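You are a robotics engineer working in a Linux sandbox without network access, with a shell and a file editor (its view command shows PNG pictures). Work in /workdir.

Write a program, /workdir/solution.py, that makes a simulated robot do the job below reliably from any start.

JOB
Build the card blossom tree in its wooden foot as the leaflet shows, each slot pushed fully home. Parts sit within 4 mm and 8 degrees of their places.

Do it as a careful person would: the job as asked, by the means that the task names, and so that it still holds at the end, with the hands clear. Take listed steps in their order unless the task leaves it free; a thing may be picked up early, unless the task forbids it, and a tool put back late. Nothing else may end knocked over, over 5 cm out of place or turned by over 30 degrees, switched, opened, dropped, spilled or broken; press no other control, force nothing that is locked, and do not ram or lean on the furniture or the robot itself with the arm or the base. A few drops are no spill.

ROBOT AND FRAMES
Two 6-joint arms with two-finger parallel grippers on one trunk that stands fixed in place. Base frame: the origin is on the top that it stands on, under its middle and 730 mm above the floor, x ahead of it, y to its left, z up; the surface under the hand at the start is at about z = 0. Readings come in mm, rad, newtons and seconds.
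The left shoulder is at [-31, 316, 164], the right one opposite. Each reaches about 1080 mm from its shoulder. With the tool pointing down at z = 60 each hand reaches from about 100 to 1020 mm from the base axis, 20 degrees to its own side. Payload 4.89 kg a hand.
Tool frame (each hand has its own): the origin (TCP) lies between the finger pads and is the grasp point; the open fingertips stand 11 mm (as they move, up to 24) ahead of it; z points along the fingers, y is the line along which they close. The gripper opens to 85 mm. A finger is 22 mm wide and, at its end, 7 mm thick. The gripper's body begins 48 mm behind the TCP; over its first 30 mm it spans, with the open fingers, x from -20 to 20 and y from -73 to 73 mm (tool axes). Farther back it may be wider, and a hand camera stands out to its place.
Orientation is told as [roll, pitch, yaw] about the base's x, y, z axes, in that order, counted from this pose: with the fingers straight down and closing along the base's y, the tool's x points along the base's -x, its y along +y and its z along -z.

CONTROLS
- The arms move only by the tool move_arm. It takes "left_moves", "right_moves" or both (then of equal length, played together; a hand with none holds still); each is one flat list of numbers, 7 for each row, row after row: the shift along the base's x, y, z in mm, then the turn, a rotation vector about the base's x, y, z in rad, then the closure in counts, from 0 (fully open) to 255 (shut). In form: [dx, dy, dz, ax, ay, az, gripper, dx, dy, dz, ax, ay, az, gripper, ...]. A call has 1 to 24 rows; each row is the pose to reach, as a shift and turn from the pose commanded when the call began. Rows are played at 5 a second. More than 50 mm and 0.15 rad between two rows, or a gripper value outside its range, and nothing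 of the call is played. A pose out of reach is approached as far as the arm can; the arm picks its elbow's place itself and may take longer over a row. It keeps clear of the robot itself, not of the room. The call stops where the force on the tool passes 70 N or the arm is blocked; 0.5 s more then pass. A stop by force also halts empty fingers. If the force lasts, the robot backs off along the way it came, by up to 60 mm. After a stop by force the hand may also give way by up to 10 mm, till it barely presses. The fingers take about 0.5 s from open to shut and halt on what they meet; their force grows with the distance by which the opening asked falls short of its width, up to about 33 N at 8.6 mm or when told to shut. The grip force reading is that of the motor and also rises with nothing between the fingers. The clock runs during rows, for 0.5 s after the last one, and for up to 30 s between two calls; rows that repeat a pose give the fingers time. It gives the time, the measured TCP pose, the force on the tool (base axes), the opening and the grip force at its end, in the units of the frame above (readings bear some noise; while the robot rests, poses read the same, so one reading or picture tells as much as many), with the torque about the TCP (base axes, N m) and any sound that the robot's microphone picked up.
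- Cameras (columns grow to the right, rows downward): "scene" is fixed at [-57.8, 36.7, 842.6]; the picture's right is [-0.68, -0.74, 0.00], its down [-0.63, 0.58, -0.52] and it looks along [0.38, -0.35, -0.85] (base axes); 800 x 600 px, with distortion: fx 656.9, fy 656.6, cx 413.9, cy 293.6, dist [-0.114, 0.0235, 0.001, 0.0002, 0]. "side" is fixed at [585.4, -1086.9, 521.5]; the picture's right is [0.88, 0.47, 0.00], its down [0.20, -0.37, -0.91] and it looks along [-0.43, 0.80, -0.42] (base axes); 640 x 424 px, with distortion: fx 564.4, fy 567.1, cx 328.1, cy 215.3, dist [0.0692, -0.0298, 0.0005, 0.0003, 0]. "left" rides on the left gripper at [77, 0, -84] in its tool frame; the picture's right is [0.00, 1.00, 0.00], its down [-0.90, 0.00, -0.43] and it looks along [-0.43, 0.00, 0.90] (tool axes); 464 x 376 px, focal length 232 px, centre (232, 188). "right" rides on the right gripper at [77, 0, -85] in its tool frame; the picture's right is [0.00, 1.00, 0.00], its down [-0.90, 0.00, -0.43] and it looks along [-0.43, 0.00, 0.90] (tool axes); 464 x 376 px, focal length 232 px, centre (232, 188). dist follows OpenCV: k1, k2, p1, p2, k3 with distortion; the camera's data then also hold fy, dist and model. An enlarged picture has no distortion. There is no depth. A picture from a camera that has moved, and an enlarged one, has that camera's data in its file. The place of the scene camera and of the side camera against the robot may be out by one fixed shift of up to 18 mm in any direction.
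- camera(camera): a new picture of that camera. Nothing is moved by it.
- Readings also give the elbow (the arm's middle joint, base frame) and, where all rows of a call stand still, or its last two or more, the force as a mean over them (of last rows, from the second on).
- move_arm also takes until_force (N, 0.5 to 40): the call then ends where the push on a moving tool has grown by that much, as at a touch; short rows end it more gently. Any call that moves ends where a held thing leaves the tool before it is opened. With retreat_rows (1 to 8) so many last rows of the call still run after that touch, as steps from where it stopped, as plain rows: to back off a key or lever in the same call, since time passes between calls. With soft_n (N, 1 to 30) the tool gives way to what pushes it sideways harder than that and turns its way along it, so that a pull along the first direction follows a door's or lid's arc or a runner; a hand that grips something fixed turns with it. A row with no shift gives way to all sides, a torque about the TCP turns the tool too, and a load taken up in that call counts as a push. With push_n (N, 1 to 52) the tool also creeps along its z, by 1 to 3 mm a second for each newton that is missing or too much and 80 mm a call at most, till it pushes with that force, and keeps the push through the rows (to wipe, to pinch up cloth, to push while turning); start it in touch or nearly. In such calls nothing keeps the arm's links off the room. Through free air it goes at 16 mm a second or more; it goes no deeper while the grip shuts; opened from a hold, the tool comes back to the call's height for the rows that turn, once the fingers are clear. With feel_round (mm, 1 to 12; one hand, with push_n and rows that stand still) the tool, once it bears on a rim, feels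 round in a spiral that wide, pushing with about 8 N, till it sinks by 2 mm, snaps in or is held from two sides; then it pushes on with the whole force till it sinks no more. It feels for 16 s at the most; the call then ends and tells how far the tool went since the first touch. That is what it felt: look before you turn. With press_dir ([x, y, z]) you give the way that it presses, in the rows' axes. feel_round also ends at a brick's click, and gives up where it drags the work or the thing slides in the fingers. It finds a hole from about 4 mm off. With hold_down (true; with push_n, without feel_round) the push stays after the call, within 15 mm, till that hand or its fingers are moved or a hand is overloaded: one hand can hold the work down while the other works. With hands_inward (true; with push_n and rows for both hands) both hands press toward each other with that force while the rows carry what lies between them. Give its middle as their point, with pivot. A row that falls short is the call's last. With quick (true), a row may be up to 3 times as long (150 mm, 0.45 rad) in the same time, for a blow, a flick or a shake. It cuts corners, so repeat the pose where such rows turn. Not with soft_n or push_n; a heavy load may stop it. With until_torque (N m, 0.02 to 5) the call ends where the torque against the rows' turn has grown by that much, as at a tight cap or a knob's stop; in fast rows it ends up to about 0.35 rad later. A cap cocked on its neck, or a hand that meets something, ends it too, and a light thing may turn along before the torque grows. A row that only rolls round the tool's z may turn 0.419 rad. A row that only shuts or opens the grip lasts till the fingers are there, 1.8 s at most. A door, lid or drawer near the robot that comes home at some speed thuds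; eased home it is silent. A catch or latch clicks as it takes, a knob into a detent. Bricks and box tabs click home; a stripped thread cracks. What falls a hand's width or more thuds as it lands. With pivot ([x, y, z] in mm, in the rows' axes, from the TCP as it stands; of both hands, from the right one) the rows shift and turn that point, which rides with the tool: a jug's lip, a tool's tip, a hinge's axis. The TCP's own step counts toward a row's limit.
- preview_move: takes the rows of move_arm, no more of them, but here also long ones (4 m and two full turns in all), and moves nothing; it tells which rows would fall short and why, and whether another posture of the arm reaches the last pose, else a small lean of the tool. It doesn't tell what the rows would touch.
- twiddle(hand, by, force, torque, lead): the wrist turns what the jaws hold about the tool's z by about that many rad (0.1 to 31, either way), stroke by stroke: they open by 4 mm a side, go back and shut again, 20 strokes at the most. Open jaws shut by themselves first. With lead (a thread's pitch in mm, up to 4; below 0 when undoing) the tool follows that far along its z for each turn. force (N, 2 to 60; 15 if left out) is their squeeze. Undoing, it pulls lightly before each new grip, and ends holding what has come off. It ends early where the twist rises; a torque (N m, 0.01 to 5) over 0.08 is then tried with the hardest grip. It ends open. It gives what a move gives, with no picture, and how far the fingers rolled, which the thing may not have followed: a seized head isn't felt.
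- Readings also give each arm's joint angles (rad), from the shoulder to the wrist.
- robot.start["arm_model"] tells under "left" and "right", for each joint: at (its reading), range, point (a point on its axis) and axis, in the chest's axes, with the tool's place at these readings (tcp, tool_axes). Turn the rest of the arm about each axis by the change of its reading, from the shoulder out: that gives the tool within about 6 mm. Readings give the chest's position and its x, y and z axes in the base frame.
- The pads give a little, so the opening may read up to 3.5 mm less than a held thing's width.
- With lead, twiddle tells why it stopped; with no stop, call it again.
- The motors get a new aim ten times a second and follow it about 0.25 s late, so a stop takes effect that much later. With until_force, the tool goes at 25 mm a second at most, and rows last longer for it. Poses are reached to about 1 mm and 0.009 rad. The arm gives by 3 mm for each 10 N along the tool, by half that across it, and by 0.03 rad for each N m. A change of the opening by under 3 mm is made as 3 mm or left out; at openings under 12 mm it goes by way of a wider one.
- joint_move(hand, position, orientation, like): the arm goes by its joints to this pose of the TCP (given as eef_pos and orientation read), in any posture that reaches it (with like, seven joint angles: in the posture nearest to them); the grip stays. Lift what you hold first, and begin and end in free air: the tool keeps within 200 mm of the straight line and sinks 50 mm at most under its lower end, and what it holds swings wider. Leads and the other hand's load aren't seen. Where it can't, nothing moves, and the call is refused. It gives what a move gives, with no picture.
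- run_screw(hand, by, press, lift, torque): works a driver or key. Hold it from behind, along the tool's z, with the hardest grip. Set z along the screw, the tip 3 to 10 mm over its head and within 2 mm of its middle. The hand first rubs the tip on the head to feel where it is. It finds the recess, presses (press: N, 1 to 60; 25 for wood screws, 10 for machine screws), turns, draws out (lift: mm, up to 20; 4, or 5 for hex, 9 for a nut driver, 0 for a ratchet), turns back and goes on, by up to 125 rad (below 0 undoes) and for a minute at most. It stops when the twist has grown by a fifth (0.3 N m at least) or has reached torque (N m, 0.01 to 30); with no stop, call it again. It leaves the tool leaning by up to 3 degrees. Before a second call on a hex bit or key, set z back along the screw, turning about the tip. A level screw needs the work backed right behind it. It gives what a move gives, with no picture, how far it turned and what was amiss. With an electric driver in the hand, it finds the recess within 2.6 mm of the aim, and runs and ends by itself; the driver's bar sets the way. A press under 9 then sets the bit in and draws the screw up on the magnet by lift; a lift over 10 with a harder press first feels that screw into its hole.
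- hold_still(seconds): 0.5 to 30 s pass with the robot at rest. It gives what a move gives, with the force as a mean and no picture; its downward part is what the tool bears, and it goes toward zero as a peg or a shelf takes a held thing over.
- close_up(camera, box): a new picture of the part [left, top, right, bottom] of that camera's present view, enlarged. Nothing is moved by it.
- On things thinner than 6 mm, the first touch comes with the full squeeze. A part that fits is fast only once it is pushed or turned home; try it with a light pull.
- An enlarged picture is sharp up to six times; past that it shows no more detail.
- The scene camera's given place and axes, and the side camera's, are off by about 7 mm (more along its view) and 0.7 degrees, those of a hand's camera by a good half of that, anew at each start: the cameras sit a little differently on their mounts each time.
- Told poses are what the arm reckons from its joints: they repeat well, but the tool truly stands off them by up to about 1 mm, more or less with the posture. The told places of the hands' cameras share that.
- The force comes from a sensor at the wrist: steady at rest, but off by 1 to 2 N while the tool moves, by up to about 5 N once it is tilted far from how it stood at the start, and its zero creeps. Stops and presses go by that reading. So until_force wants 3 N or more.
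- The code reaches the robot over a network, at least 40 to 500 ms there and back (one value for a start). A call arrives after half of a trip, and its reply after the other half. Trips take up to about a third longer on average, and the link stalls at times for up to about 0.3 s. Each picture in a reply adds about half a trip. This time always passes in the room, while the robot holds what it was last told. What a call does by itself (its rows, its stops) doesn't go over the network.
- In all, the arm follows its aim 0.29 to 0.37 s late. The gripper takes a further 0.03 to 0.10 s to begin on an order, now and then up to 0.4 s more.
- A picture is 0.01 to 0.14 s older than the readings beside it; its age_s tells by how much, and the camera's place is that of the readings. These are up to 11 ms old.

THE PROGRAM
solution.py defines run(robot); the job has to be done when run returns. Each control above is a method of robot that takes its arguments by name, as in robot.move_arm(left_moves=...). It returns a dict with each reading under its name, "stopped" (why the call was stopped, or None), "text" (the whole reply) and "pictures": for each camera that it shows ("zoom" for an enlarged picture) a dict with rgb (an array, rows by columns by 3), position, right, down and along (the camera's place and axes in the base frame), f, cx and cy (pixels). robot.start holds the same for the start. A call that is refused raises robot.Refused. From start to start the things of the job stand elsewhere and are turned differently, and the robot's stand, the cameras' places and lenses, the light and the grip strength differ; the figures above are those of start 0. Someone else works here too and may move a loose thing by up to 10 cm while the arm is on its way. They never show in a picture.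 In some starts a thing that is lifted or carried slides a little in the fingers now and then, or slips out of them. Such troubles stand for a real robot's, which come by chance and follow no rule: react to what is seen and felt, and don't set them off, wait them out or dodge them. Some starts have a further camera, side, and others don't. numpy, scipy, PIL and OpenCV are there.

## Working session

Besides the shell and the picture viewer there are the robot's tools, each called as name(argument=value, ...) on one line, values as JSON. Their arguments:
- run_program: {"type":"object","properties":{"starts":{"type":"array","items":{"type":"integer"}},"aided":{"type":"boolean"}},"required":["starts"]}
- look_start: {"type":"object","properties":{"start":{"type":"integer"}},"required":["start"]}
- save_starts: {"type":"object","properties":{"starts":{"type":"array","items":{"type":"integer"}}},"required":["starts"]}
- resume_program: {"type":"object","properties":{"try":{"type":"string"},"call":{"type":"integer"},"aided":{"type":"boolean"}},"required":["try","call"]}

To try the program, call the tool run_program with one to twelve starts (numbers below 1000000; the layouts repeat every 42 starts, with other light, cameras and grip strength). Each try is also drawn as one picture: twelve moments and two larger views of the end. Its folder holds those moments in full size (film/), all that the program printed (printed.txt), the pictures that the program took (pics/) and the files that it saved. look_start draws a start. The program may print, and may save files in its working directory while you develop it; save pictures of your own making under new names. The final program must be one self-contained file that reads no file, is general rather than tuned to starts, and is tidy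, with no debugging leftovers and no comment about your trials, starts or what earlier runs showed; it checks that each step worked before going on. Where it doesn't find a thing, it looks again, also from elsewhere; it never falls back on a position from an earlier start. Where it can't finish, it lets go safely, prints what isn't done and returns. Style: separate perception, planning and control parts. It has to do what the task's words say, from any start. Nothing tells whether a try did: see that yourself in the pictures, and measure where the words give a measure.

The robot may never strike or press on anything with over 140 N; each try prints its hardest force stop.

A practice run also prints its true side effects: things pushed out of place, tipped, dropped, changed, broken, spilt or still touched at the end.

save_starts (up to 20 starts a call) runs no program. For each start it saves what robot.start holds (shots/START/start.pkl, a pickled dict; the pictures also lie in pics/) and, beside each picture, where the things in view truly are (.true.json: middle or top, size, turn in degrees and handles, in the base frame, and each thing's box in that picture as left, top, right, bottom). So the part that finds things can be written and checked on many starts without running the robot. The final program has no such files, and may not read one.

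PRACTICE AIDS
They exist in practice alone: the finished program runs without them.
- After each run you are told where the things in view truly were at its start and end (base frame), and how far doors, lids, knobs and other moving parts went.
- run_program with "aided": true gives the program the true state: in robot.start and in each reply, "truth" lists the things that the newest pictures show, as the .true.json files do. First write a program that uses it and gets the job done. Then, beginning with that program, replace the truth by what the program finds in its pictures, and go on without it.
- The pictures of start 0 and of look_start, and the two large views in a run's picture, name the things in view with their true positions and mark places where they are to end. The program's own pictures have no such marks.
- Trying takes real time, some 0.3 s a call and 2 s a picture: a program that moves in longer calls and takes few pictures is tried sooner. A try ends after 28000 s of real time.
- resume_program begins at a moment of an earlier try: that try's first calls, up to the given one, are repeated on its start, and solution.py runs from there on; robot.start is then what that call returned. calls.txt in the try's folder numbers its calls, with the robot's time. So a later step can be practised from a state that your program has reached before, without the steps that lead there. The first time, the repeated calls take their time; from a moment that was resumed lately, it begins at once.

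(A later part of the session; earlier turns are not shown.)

View /tmp/a.png

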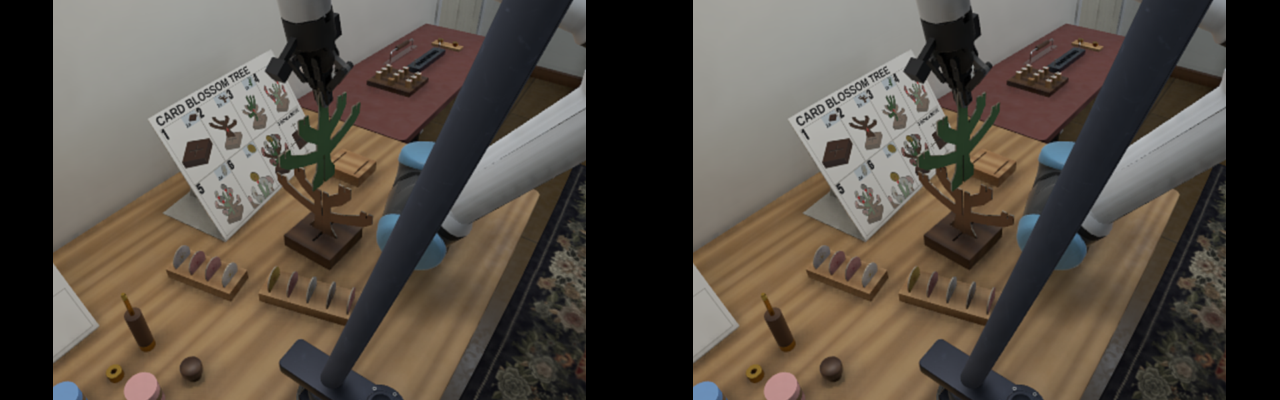

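```bash
cd /workdir; wc -l dev/src/*.py; cat dev/src/10_geometry.py dev/src/20_kit.py
```

```text
  100 dev/src/10_geometry.py
  185 dev/src/20_kit.py
  144 dev/src/30_robot.py
  183 dev/src/40_scene.py
  262 dev/src/50_edges.py
  150 dev/src/55_sight.py
  172 dev/src/60_paths.py
  397 dev/src/65_job_plan.py
  113 dev/src/70_control.py
  301 dev/src/80_job.py
 2007 total
"""Builds the card blossom tree with two arms.

The parts are found with the hand cameras, every motion is checked against a model of
the robot and the table, and every step is verified before the next one begins.
Lengths are in mm and angles in rad; poses are 4 x 4 matrices in the base frame.
"""
import collections
import functools
import itertools
from dataclasses import astuple, dataclass, replace

import cv2
import numpy as np
from scipy.sparse.csgraph import dijkstra
from scipy.spatial.transform import Rotation

HANDS = ("left", "right")
OTHER = {"left": "right", "right": "left"}
UP = np.array([0.0, 0.0, 1.0])


class Trouble(Exception):
    """A step did not work out as planned."""


# ======================================================================================
# Geometry
# ======================================================================================

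def pose(position=(0, 0, 0), turn=(0, 0, 0)):
    """Pose from a position and a rotation vector."""
    result = np.eye(4)
    result[:3, :3] = Rotation.from_rotvec(turn).as_matrix()
    result[:3, 3] = position
    return result


def level_pose(x, y, yaw, z=0.0):
    return pose((x, y, z), (0, 0, yaw))


def inverse(frame):
    result = np.eye(4)
    result[:3, :3] = frame[:3, :3].T
    result[:3, 3] = -frame[:3, :3].T @ frame[:3, 3]
    return result


def apply(frame, points):
    return np.asarray(points, float) @ frame[:3, :3].T + frame[:3, 3]


def shifted(frame, shifts):
    """A pose moved along the base's axes; several shifts give several poses."""
    result = np.tile(frame, np.shape(shifts)[:-1] + (1, 1))
    result[..., :3, 3] += shifts
    return result


def yaw_of(frame):
    return np.arctan2(frame[1, 0], frame[0, 0])


def turn_between(a, b):
    """Rotation vector about the base's axes that takes pose a to pose b."""
    return Rotation.from_matrix(b[:3, :3] @ a[:3, :3].T).as_rotvec()


def gap(a, b):
    """Distance and angle between two poses."""
    return np.linalg.norm(a[:3, 3] - b[:3, 3]), np.linalg.norm(turn_between(a, b))


def blend(a, b, share):
    result = pose(a[:3, 3] + share * (b[:3, 3] - a[:3, 3]), share * turn_between(a, b))
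    result[:3, :3] = result[:3, :3] @ a[:3, :3]
    return result


def wrap(angle, period=2 * np.pi):
    return (angle + period / 2) % period - period / 2


def unit(vectors):
    return vectors / np.maximum(np.linalg.norm(vectors, axis=-1, keepdims=True), 1e-9)


def sample_outline(corners, step, trim=0.0):
    """Points along a counter-clockwise polygon, and their outward normals."""
    points, normals = [], []
    for a, b in zip(corners, np.roll(corners, -1, axis=0)):
        length = np.linalg.norm(b - a)
        if length < 2 * trim + 0.5:
            continue
        along = (b - a) / length
        count = max(1, round((length - 2 * trim) / step))
        for offset in trim + (np.arange(count) + 0.5) / count * (length - 2 * trim):
            points.append(a + offset * along)
            normals.append((along[1], -along[0]))
    return np.array(points), np.array(normals)


# ======================================================================================
# The kit
# ======================================================================================

CARDS = ("short", "tall")
RACKS = {"rack5": 5, "rack4": 4}
CARD_THICKNESS = 3.0
SLOT_WIDTH = 3.5
DISC_RADIUS = 25.0
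DISC_SLOT_DEPTH = 13.0
TIP_SLOT_DEPTH = 12.0
FOOT_SLOT_FLOOR = 12.0
STAND_SLOT_FLOOR = 10.0
STAND_OFFSETS = (-35.3, 35.3)
RACK_PITCH = 38.0
RACK_DISC_HEIGHT = 35.0


@dataclass(frozen=True)
class Edges:
    """Points on the edges of a shape: their direction, and the normals of the two faces that meet there.

    A crease shows whenever one of its faces does; other edges show only against the background.
    """
    points: np.ndarray
    tangents: np.ndarray
    faces: np.ndarray
    creases: np.ndarray

    @classmethod
    def joined(cls, parts):
        return cls(*(np.concatenate(column) for column in zip(*(astuple(part) for part in parts))))

    @classmethod
    def line(cls, a, b, faces, step, crease=True):
        a, b = np.array(a, float), np.array(b, float)
        count = max(1, round(np.linalg.norm(b - a) / step))
        return cls(a + np.outer((np.arange(count) + 0.5) / count, b - a), np.tile(unit(b - a), (count, 1)),
                   np.tile(np.array(faces, float), (count, 1, 1)), np.full(count, crease))


class Prism:
    """A counter-clockwise outline in the x-z plane of its frame, extruded along y."""

    BORDER = 80

    def __init__(self, outline, thickness=CARD_THICKNESS, step=4.0, marks=()):
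        self.outline = np.array(outline, float)
        low, high = self.outline.min(0), self.outline.max(0)
        self.centre = np.insert(low + high, 1, 0) / 2
        self.half = np.insert(high - low, 1, thickness) / 2
        self.radius = np.hypot(np.linalg.norm(self.outline - self.centre[::2], axis=1).max(), thickness / 2)
        self.footprint = np.array([(1, -1, 0), (1, 1, 0), (-1, 1, 0), (-1, -1, 0)]) * self.half
        self.origin = np.floor(low) - self.BORDER
        size = np.ceil(high - low).astype(int) + 2 * self.BORDER
        inside = np.zeros(size[::-1], np.uint8)
        cv2.fillPoly(inside, [np.round((self.outline - self.origin) * 16).astype(np.int32)], 1, shift=4)
        self.field = (cv2.distanceTransform(1 - inside, cv2.DIST_L2, 5)
                      - np.maximum(cv2.distanceTransform(inside, cv2.DIST_L2, 5) - 1, 0))
        self.edges = Edges.joined([*self.edge_lines(step), *marks])

    def edge_lines(self, step):
        corners, side = np.insert(self.outline, 1, 0, axis=1), np.array([0, self.half[1], 0])
        following = np.roll(corners, -1, axis=0)
        rims = np.cross(unit(side), unit(following - corners))
        for a, b, rim, last_rim in zip(corners, following, rims, np.roll(rims, 1, axis=0)):
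            yield Edges.line(a - side, a + side, (last_rim, rim), step, crease=self.half[1] > CARD_THICKNESS)
            for face in (side, -side):
                yield Edges.line(a + face, b + face, (unit(face), rim), step)

    def outline_distance(self, flat_points):
        """Signed distance from the outline, below zero inside."""
        cells = np.round(flat_points - self.origin).astype(int)
        inner = np.clip(cells, 0, np.array(self.field.shape[::-1]) - 1)
        return self.field[inner[..., 1], inner[..., 0]] + np.abs(cells - inner).max(-1)

    def distance(self, points):
        flat = self.outline_distance(points[..., ::2])
        across = np.abs(points[..., 1]) - self.half[1]
        return np.hypot(np.maximum(flat, 0), np.maximum(across, 0)) + np.minimum(np.maximum(flat, across), 0)

    def hides(self, eye, points, margin):
        """Which points the shape, grown by a margin, hides from an eye."""
        rays = eye - points
        rays = np.where(np.abs(rays) < 1e-6, 1e-6, rays)
        walls = (self.centre + np.outer((-1, 1), self.half + margin)[:, None] - points) / rays
        enter, leave = np.maximum(walls.min(0).max(1), 0), np.minimum(walls.max(0).min(1), 1)
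        hidden = enter < leave
        shares = np.linspace(enter[hidden], leave[hidden], 16)[..., None]
        hidden[hidden] = self.outline_distance((points[hidden] + shares * rays[hidden])[..., ::2]).min(0) < margin
        return hidden

    def face(self):
        """Points of the middle plane that lie well within the outline."""
        flat = np.stack(np.meshgrid(*map(np.arange, self.outline.min(0), self.outline.max(0), (6, 6))), axis=-1)
        return np.insert(flat[self.outline_distance(flat) < -4], 1, 0, axis=1)

    def spheres(self):
        """Small spheres (x, y, z, radius) along the outline, for a card or disc that is carried."""
        flat, _ = sample_outline(self.outline, 14.0, trim=2.0)
        return np.c_[flat[:, 0], np.zeros(len(flat)), flat[:, 1], np.full(len(flat), 2.0)]


def block(length, width, height, slots):
    """A wooden block that stands on the origin, with slots in its top, each given by its two ends."""
    marks = []
    for a, b in np.array(slots, float):
        a, b = np.r_[a, height], np.r_[b, height]
        across = SLOT_WIDTH / 2 * np.cross(UP, unit(b - a))
        marks += [Edges.line(a + side, b + side, (UP, UP), 4.0) for side in (across, -across)]
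    outline = [(-length / 2, 0), (length / 2, 0), (length / 2, height), (-length / 2, height)]
    return Prism(outline, width, 6.0, marks)


def rack_offsets(rack):
    return (np.arange(RACKS[rack]) - (RACKS[rack] - 1) / 2) * RACK_PITCH


def mirrored(half):
    return half + [(-x, z) for x, z in reversed(half)]


def tip_notch(x, top):
    """A chamfered slot in a top edge, passed from right to left."""
    floor = top - TIP_SLOT_DEPTH
    return [(x + 3.5, top), (x + 1.7, top - 4), (x + 1.7, floor),
            (x - 1.7, floor), (x - 1.7, top - 4), (x - 3.5, top)]


def disc_outline():
    mouth = np.arcsin(3.5 / DISC_RADIUS)
    rim = [(DISC_RADIUS * np.sin(a), -DISC_RADIUS * np.cos(a)) for a in np.linspace(mouth, np.pi - 0.06, 24)]
    return mirrored([(1.7, DISC_SLOT_DEPTH - DISC_RADIUS), (1.7, 4 - DISC_RADIUS)] + rim)


BRANCHES = ([(33.5, 0), (35, 3), (35, 22), (22, 40), (19, 58), (58, 71.5), (100, 88.5), (118, 105), (118, 125)]
            + tip_notch(105, 125)
            + [(92, 125), (89, 111), (55, 94), (20, 84.5), (20, 97.5), (50, 118.5), (68, 141), (68, 165)]
            + tip_notch(55, 165) + [(42, 165), (40, 143.5), (16, 124.5)])
SHAPES = {
    "short": Prism(mirrored(BRANCHES + [(15, 130), (3.5, 130), (1.7, 126), (1.7, 65.3)])),
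    "tall": Prism(mirrored([(1.7, 65.3), (1.7, 4), (3.5, 0)] + BRANCHES + [(13, 150), (13, 205)]
                           + tip_notch(0, 205)[:3])),
    "disc": Prism(disc_outline()),
    "foot": block(120, 120, 32, [(4 * end, 35 * end) for end in np.array([(1, 0), (0, 1), (-1, 0), (0, -1)])]),
    "stand": block(90, 106, 30, [((-35, y), (35, y)) for y in STAND_OFFSETS]),
    "rack5": block(65, 188, 24, [((-22, y), (22, y)) for y in rack_offsets("rack5")]),
    "rack4": block(65, 150, 24, [((-22, y), (22, y)) for y in rack_offsets("rack4")]),
    "leaflet": Prism([(-97, 0), (97, 0), (56, 265)], thickness=420, step=15.0),
}


@dataclass(frozen=True)
class Tip:
    """A slotted branch tip: its card, its place on that card and the colour that it takes."""
    card: str
    x: float
    top: float
    colour: str

    def seat(self):
        """Pose of the seated disc in the card's frame."""
        height = self.top - TIP_SLOT_DEPTH + DISC_RADIUS - DISC_SLOT_DEPTH
        return level_pose(self.x, 0, np.pi / 2, height)


TIPS = ([Tip(card, x, 125, "pink") for card in CARDS for x in (105, -105)]
        + [Tip(card, x, 165, "white") for card in CARDS for x in (55, -55)]
        + [Tip("tall", 0, 205, "yellow")])


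def rack_seat(rack, index):
    """Pose of a disc in the frame of its rack."""
    return pose((0, rack_offsets(rack)[index], RACK_DISC_HEIGHT))


def stand_seat(index):
    return pose((0, STAND_OFFSETS[index], STAND_SLOT_FLOOR))


def foot_seat(quarter):
    """Pose of a card in the foot's frame, for each of the four ways to put it in."""
    return level_pose(0, 0, quarter * np.pi / 2, FOOT_SLOT_FLOOR)
```

```bash
cd /workdir; cat dev/src/30_robot.py dev/src/40_scene.py
```

```text
# ======================================================================================
# Model of the robot
# ======================================================================================

ARM_BASE = np.array([60.0, -420.0, 0.0])
SHOULDER_HEIGHT, UPPER_ARM, FOREARM = 164.0, 425.0, 392.0
WRIST_SIDEWAYS, WRIST_FORWARD, TOOL_LENGTH = 134.0, 100.0, 242.0
JOINT_LOW = np.array([-2.9, -1.55, 0.22, -1.05, 0.35, -2.88])
JOINT_HIGH = np.array([2.9, 1.85, 2.78, 4.65, 2.79, 2.88])
LEAST_WRIST_REACH = 75.0
FINGERTIP = 24.0
TOOL_DOWN = np.diag([-1.0, 1.0, -1.0, 1.0])
CAMERA_MOUNT = np.array([[0, -0.902, -0.4317, 77], [1, 0, 0, 0], [0, -0.4317, 0.902, -84.5], [0, 0, 0, 1]])
CAMERA_FOCAL, CAMERA_SIZE = 232.0, np.array([464, 376])
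REST = np.array([2.1, -0.3, 0.9, 0.6, np.pi / 2, 0.0])
MIRROR = {"right": np.array([1.0, 1.0, 1.0]), "left": np.array([1.0, -1.0, 1.0])}


def arm_points(joints):
    """Joint centres and axes of the right arm; the left arm is its mirror image."""
    q = np.atleast_2d(joints).T[:, :, None]
    zero = np.zeros_like(q[0])
    ahead = np.concatenate([np.cos(q[0]), np.sin(q[0]), zero], axis=1)
    side = np.concatenate([-np.sin(q[0]), np.cos(q[0]), zero], axis=1)

    def leaning(angle):
        return np.sin(angle) * ahead + np.cos(angle) * UP

    pitch = q[1] + q[2] - q[3]
    shoulder = ARM_BASE + SHOULDER_HEIGHT * UP + 0 * ahead
    elbow = shoulder + UPPER_ARM * leaning(q[1])
    wrist = elbow + FOREARM * leaning(q[1] + q[2])
    forward = leaning(pitch + np.pi / 2)
    tool_z = np.cos(q[4]) * side - np.sin(q[4]) * leaning(pitch)
    tool_x = -np.cos(q[5]) * forward - np.sin(q[5]) * np.cross(tool_z, forward)
    return shoulder, elbow, wrist, side, forward, tool_x, tool_z


def forward_kinematics(hand, joints):
    """Tool poses (n, 4, 4) for joint angles (n, 6)."""
    _, _, wrist, side, forward, tool_x, tool_z = arm_points(joints)
    tool = np.tile(np.eye(4), (len(wrist), 1, 1))
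    tool[:, :3, 0] = tool_x * MIRROR[hand]
    tool[:, :3, 2] = tool_z * MIRROR[hand]
    tool[:, :3, 1] = np.cross(tool[:, :3, 2], tool[:, :3, 0])
    tool[:, :3, 3] = (wrist + WRIST_SIDEWAYS * side + WRIST_FORWARD * forward + TOOL_LENGTH * tool_z) * MIRROR[hand]
    return tool


def inverse_kinematics(hand, tools):
    """Joint angles (n, 6) in the posture that the arms start in, and which poses are in reach."""
    tools = np.reshape(tools, (-1, 4, 4))
    tool_x, tool_z, tcp = (tools[:, :3, column] * MIRROR[hand] for column in (0, 2, 3))
    centre = tcp - TOOL_LENGTH * tool_z - ARM_BASE - SHOULDER_HEIGHT * UP
    distance = np.maximum(np.hypot(centre[:, 0], centre[:, 1]), WRIST_SIDEWAYS)
    heading = wrap(np.arctan2(centre[:, 1], centre[:, 0]) - np.arcsin(WRIST_SIDEWAYS / distance))
    ahead = np.c_[np.cos(heading), np.sin(heading), 0 * heading]
    side = np.cross(UP, ahead)
    forward = unit(np.cross(tool_z, side))
    pitch = np.arctan2(-forward[:, 2], (forward * ahead).sum(1))
    wrist = centre - WRIST_FORWARD * forward
    reach, height = (wrist * ahead).sum(1), wrist[:, 2]
    bend = np.arccos(np.clip((reach ** 2 + height ** 2 - UPPER_ARM ** 2 - FOREARM ** 2)
                             / (2 * UPPER_ARM * FOREARM), -1, 1))
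    lean = np.arctan2(reach, height) - np.arctan2(FOREARM * np.sin(bend), UPPER_ARM + FOREARM * np.cos(bend))
    joints = np.c_[heading, lean, bend, wrap(lean + bend - pitch - 1.8) + 1.8,
                   np.arccos(np.clip((tool_z * side).sum(1), -1, 1)),
                   np.arctan2(-(tool_x * np.cross(tool_z, forward)).sum(1), -(tool_x * forward).sum(1))]
    return joints, well_posed(joints)


def well_posed(joints):
    """Which joint angles lie within their ranges and clear of singular postures."""
    lean, bend, wrist = joints[:, 1], joints[:, 2], joints[:, 3]
    reach = (UPPER_ARM * np.sin(lean) + FOREARM * np.sin(lean + bend)
             + WRIST_FORWARD * np.cos(lean + bend - wrist))
    return ((joints >= JOINT_LOW) & (joints <= JOINT_HIGH)).all(1) & (reach >= LEAST_WRIST_REACH)


def sphere_chain(start, end, radius, count):
    """Spheres (..., count, 4) that cover a capsule."""
    start, end = np.asarray(start, float), np.asarray(end, float)
    centres = start[..., None, :] + np.linspace(0, 1, count)[:, None] * (end - start)[..., None, :]
    return np.concatenate([centres, np.full(centres.shape[:-1] + (1,), float(radius))], axis=-1)


def link_spheres(hand, joints):
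    """Spheres (n, m, 4) around an arm, from the shoulder to the flange."""
    shoulder, elbow, wrist, side, forward, _, tool_z = arm_points(joints)
    knee = wrist + WRIST_SIDEWAYS * side
    neck = knee + WRIST_FORWARD * forward
    spheres = np.concatenate([
        sphere_chain(shoulder + 38 * side, shoulder + 158 * side, 62, 4),
        sphere_chain(shoulder + 138 * side, elbow + 138 * side, 54, 12),
        sphere_chain(elbow + 27 * side, elbow + 147 * side, 60, 4),
        sphere_chain(elbow + 7 * side, wrist + 7 * side, 44, 12),
        sphere_chain(wrist - 6 * side, knee, 43, 5),
        sphere_chain(knee - 20 * forward, neck, 43, 4),
        sphere_chain(neck - 20 * tool_z, neck + 85 * tool_z, 43, 4)], axis=1)
    spheres[..., :3] *= MIRROR[hand]
    return spheres


UPPER_LINKS, LOWER_LINKS, NECK_LINKS = slice(0, 16), slice(16, None), slice(37, None)


def hand_spheres(opening):
    """Spheres (x, y, z, radius) around the gripper and its camera, in the tool frame."""
    share, half = opening / 85, opening / 2
    back = -13 * share ** 2
    finger = [(x, half + 6, z + back, 6.5) for x in (-5, 5) for z in (18, 8, -2, -12)]
    finger += [(0, half + 11, 6 + back, 6), (0, half + 12, -24 + back, 13),
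               (0, 18, -66, 19), (0, 30, -92, 22), (-40, 9, -94, 21), (-40, 9, -114, 21)]
    finger += list(sphere_chain((0, half + 25, -26 + back), (0, 54.5 + 8 * share, -70 - 12 * share), 13, 5))
    body = [(0, 0, -105, 38), (0, 0, -130, 40), (82, 0, -101, 23), (52, 0, -116, 14)]
    return np.array(finger + [(x, -y, z, r) for x, y, z, r in finger] + body, float)


def fixed_spheres(hand):
    """Spheres around an arm's pedestal."""
    spheres = np.concatenate([sphere_chain(ARM_BASE, ARM_BASE + 20 * UP, 76, 2),
                              sphere_chain(ARM_BASE + 60 * UP, ARM_BASE + 183 * UP, 62, 4)])
    spheres[:, :3] *= MIRROR[hand]
    return spheres


def reserved_spheres(hand):
    """Spheres around an arm's pedestal that the robot keeps its grippers out of."""
    spheres = np.concatenate([sphere_chain(ARM_BASE, ARM_BASE + 85 * UP, 102, 3),
                              sphere_chain(ARM_BASE + 150 * UP, ARM_BASE + 183 * UP, 81, 2)])
    spheres[:, :3] *= MIRROR[hand]
    return spheres


RESERVED_SPHERES = np.concatenate([reserved_spheres(hand) for hand in HANDS] + [
    sphere_chain((-30, 0, 200), (-50, 0, 305), 57, 3), sphere_chain((-55, 0, 330), (-69, 0, 398), 46, 3)])
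MAST_SPHERES = np.concatenate([sphere_chain((0, 0, 10), (0, 0, 40), 58, 2),
                               sphere_chain((-75, 0, 105), (0, 0, 90), 42, 3),
                               sphere_chain((15, -15, 103), (67, -15, 103), 17, 4),
                               sphere_chain((15, 15, 103), (67, 15, 103), 17, 4),
                               sphere_chain((-15, 0, 130), (-170, 0, 900), 30, 24),
                               sphere_chain((-170, 0, 940), (-130, 0, 1000), 75, 2)])


# ======================================================================================
# What the program knows about the table, and how much room that leaves
# ======================================================================================

WALL_X = 700.0
CLUTTER_HEIGHT = 146.0
UNSEEN_HEIGHT = 270.0
FAR = 60.0
OWN_ARM_MARGIN = 29.0
ROOTS = ("foot", "stand", "rack5", "rack4", "leaflet")


@dataclass(frozen=True)
class Thing:
    """A thing on the table, in a hand, or on another thing.

    seat is its due pose in the frame of what it rests on; on the table, that is where it was found.
    """
    kind: str
    pose: np.ndarray
    on: str = None
    colour: str = None
    seat: np.ndarray = None

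    @property
    def shape(self):
        return SHAPES[self.kind]


@dataclass(frozen=True)
class ArmState:
    """Joints and opening of an arm; what it holds, and that part's pose in the tool frame."""
    joints: np.ndarray
    opening: float = 85.0
    part: str = None
    hold: np.ndarray = None


def moved_things(things, name, new_pose):
    """The things with one of them at a new pose; all that rests on it goes along."""
    change = new_pose @ inverse(things[name].pose)
    things = {**things, name: replace(things[name], pose=new_pose)}
    for other in [other for other, thing in things.items() if thing.on == name]:
        things = moved_things(things, other, change @ things[other].pose)
    return things


def sphere_gaps(a, b):
    """For each sphere of a (n, m, 4), the gap to the nearest sphere of b ((n,) k, 4)."""
    centres = np.swapaxes(b[..., :3], -1, -2)
    squares = (a[..., :3] ** 2).sum(-1)[..., None] + (centres ** 2).sum(-2)[..., None, :] - 2 * a[..., :3] @ centres
    return (np.sqrt(np.maximum(squares, 0)) - b[..., None, :, 3]).min(-1) - a[..., 3]


def placed_spheres(tools, spheres):
    centres = spheres[:, :3] @ np.swapaxes(tools[:, :3, :3], 1, 2) + tools[:, None, :3, 3]
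    return np.concatenate([centres, np.broadcast_to(spheres[:, 3:], centres.shape[:2] + (1,))], axis=-1)


@dataclass(frozen=True, eq=False)
class Scene:
    """Things by name, the state of both arms, and whether all things on the table have been found.

    least_room is the gap that plans leave to an arm's links, its gripper and its load.
    Changes give a new scene, so plans can look ahead.
    """
    things: dict
    arms: dict
    known: bool = True
    least_room: tuple = (8.0, 2.0, 2.0)

    def with_thing(self, name, thing):
        return replace(self, things={**self.things, name: thing})

    def with_arm(self, hand, **changes):
        return replace(self, arms={**self.arms, hand: replace(self.arms[hand], **changes)})

    def moved(self, name, new_pose):
        return replace(self, things=moved_things(self.things, name, new_pose))

    def found_at(self, name, place):
        """The scene with a thing at a new place on the table, which is its home from now on."""
        scene = self.moved(name, place)
        return scene.with_thing(name, replace(scene.things[name], seat=place))

    def without(self, name):
        return replace(self, things={key: thing for key, thing in self.things.items() if key != name})

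    def taken(self, hand, name, hold):
        scene = self.with_thing(name, replace(self.things[name], on=hand))
        return scene.with_arm(hand, part=name, hold=hold, opening=CARD_THICKNESS)

    def seated(self, name, on, seat):
        """The scene with a part let go in a seat, which is a pose in the frame of what it rests on."""
        thing = self.things[name]
        scene = self.with_thing(name, replace(thing, pose=self.things[on].pose @ seat, on=on, seat=seat))
        return scene.with_arm(thing.on, part=None, hold=None) if thing.on in HANDS else scene

    def root(self, name):
        """The thing on the table that carries this one."""
        on = self.things[name].on
        return self.root(on) if on in self.things else name

    def group(self, name):
        """A thing on the table and all that it carries."""
        return [other for other in self.things if self.root(other) == name]

    def tool(self, hand):
        return forward_kinematics(hand, self.arms[hand].joints)[0]

    def pose_of(self, name):
        thing = self.things[name]
        return self.tool(thing.on) @ self.arms[thing.on].hold if thing.on in HANDS else thing.pose

    def posed_things(self):
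        """The things, with those in a hand at the poses that the hands give them."""
        return {name: replace(thing, pose=self.pose_of(name)) for name, thing in self.things.items()}

    def arm_spheres(self, hand):
        """Spheres around an arm and its gripper as they stand."""
        arm = self.arms[hand]
        return np.concatenate([link_spheres(hand, arm.joints)[0],
                               placed_spheres(self.tool(hand)[None], hand_spheres(arm.opening))[0]])

    def room_gaps(self, spheres):
        """Gaps to the table, the wall, and the space beside the racks where other things stand."""
        x, y, z, radius = np.moveaxis(spheres, -1, 0)
        gaps = np.minimum(z, WALL_X - x)
        if not self.known:
            near_base = np.hypot(x - ARM_BASE[0], np.abs(y) + ARM_BASE[1]) < 270
            gaps = np.minimum(gaps, z - np.where(near_base, 0, UNSEEN_HEIGHT))
        racks = [apply(self.things[rack].pose, SHAPES[rack].footprint)[:, 1].max() for rack in RACKS if rack in self.things]
        if racks:
            beside = np.maximum(max(racks) + 15 - y, 300 - x)
            gaps = np.minimum(gaps, np.maximum(beside, z - CLUTTER_HEIGHT))
        behind = np.maximum(np.maximum(470 + 0.6 * z - x, z - 270), -y)
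        return np.minimum(gaps, behind) - radius

    def thing_gaps(self, spheres, skip=()):
        gaps = np.full(spheres.shape[:-1], FAR)
        for name, thing in self.things.items():
            if name in skip:
                continue
            frame, shape = self.pose_of(name), thing.shape
            offsets = spheres[..., :3] - apply(frame, shape.centre)
            near = (offsets ** 2).sum(-1) < (shape.radius + spheres[..., 3] + FAR) ** 2
            if near.any():
                local = offsets[near] @ frame[:3, :3] + shape.centre
                gaps[near] = np.minimum(gaps[near], shape.distance(local) - spheres[near][:, 3])
        return gaps

    def clearances(self, hand, joints, touching=(), alone=False):
        """Smallest gaps of an arm's links, its gripper and its load, for each row of joints.

        The load may touch the things named in touching. With alone, the other arm is
        taken to be out of the way.
        """
        arm, other = self.arms[hand], self.arms[OTHER[hand]]
        joints = np.atleast_2d(joints)
        tools = forward_kinematics(hand, joints)
        links = link_spheres(hand, joints)
        gripper = placed_spheres(tools, hand_spheres(arm.opening))
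        skip = {arm.part, other.part} if alone else {arm.part}
        robot = [MAST_SPHERES, fixed_spheres(OTHER[hand])] + ([] if alone else [self.arm_spheres(OTHER[hand])])
        robot = np.concatenate(robot)
        trunk = np.concatenate([np.broadcast_to(fixed_spheres(hand), (len(joints), 6, 4)), links], axis=1)

        def outside(spheres, ignored):
            return np.minimum(np.minimum(self.thing_gaps(spheres, ignored), self.room_gaps(spheres)),
                              sphere_gaps(spheres, robot)).min(1)

        link_gaps = np.min([outside(links, skip), sphere_gaps(links[:, NECK_LINKS], trunk[:, :22]).min(1) + 8,
                            sphere_gaps(links[:, LOWER_LINKS], RESERVED_SPHERES[-6:]).min(1) + 6], axis=0)
        gripper_gaps = np.min([outside(gripper, skip), sphere_gaps(gripper, RESERVED_SPHERES).min(1),
                               sphere_gaps(gripper, trunk[:, :41]).min(1) - OWN_ARM_MARGIN], axis=0)
        load_gaps = np.full(len(joints), FAR)
        if arm.part:
            outline = self.things[arm.part].shape.spheres()
            load = placed_spheres(tools @ arm.hold, outline)
            load_gaps = np.minimum(outside(load, skip | set(touching)), sphere_gaps(load, trunk[:, :45]).min(1))
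        return link_gaps, gripper_gaps, load_gaps
```

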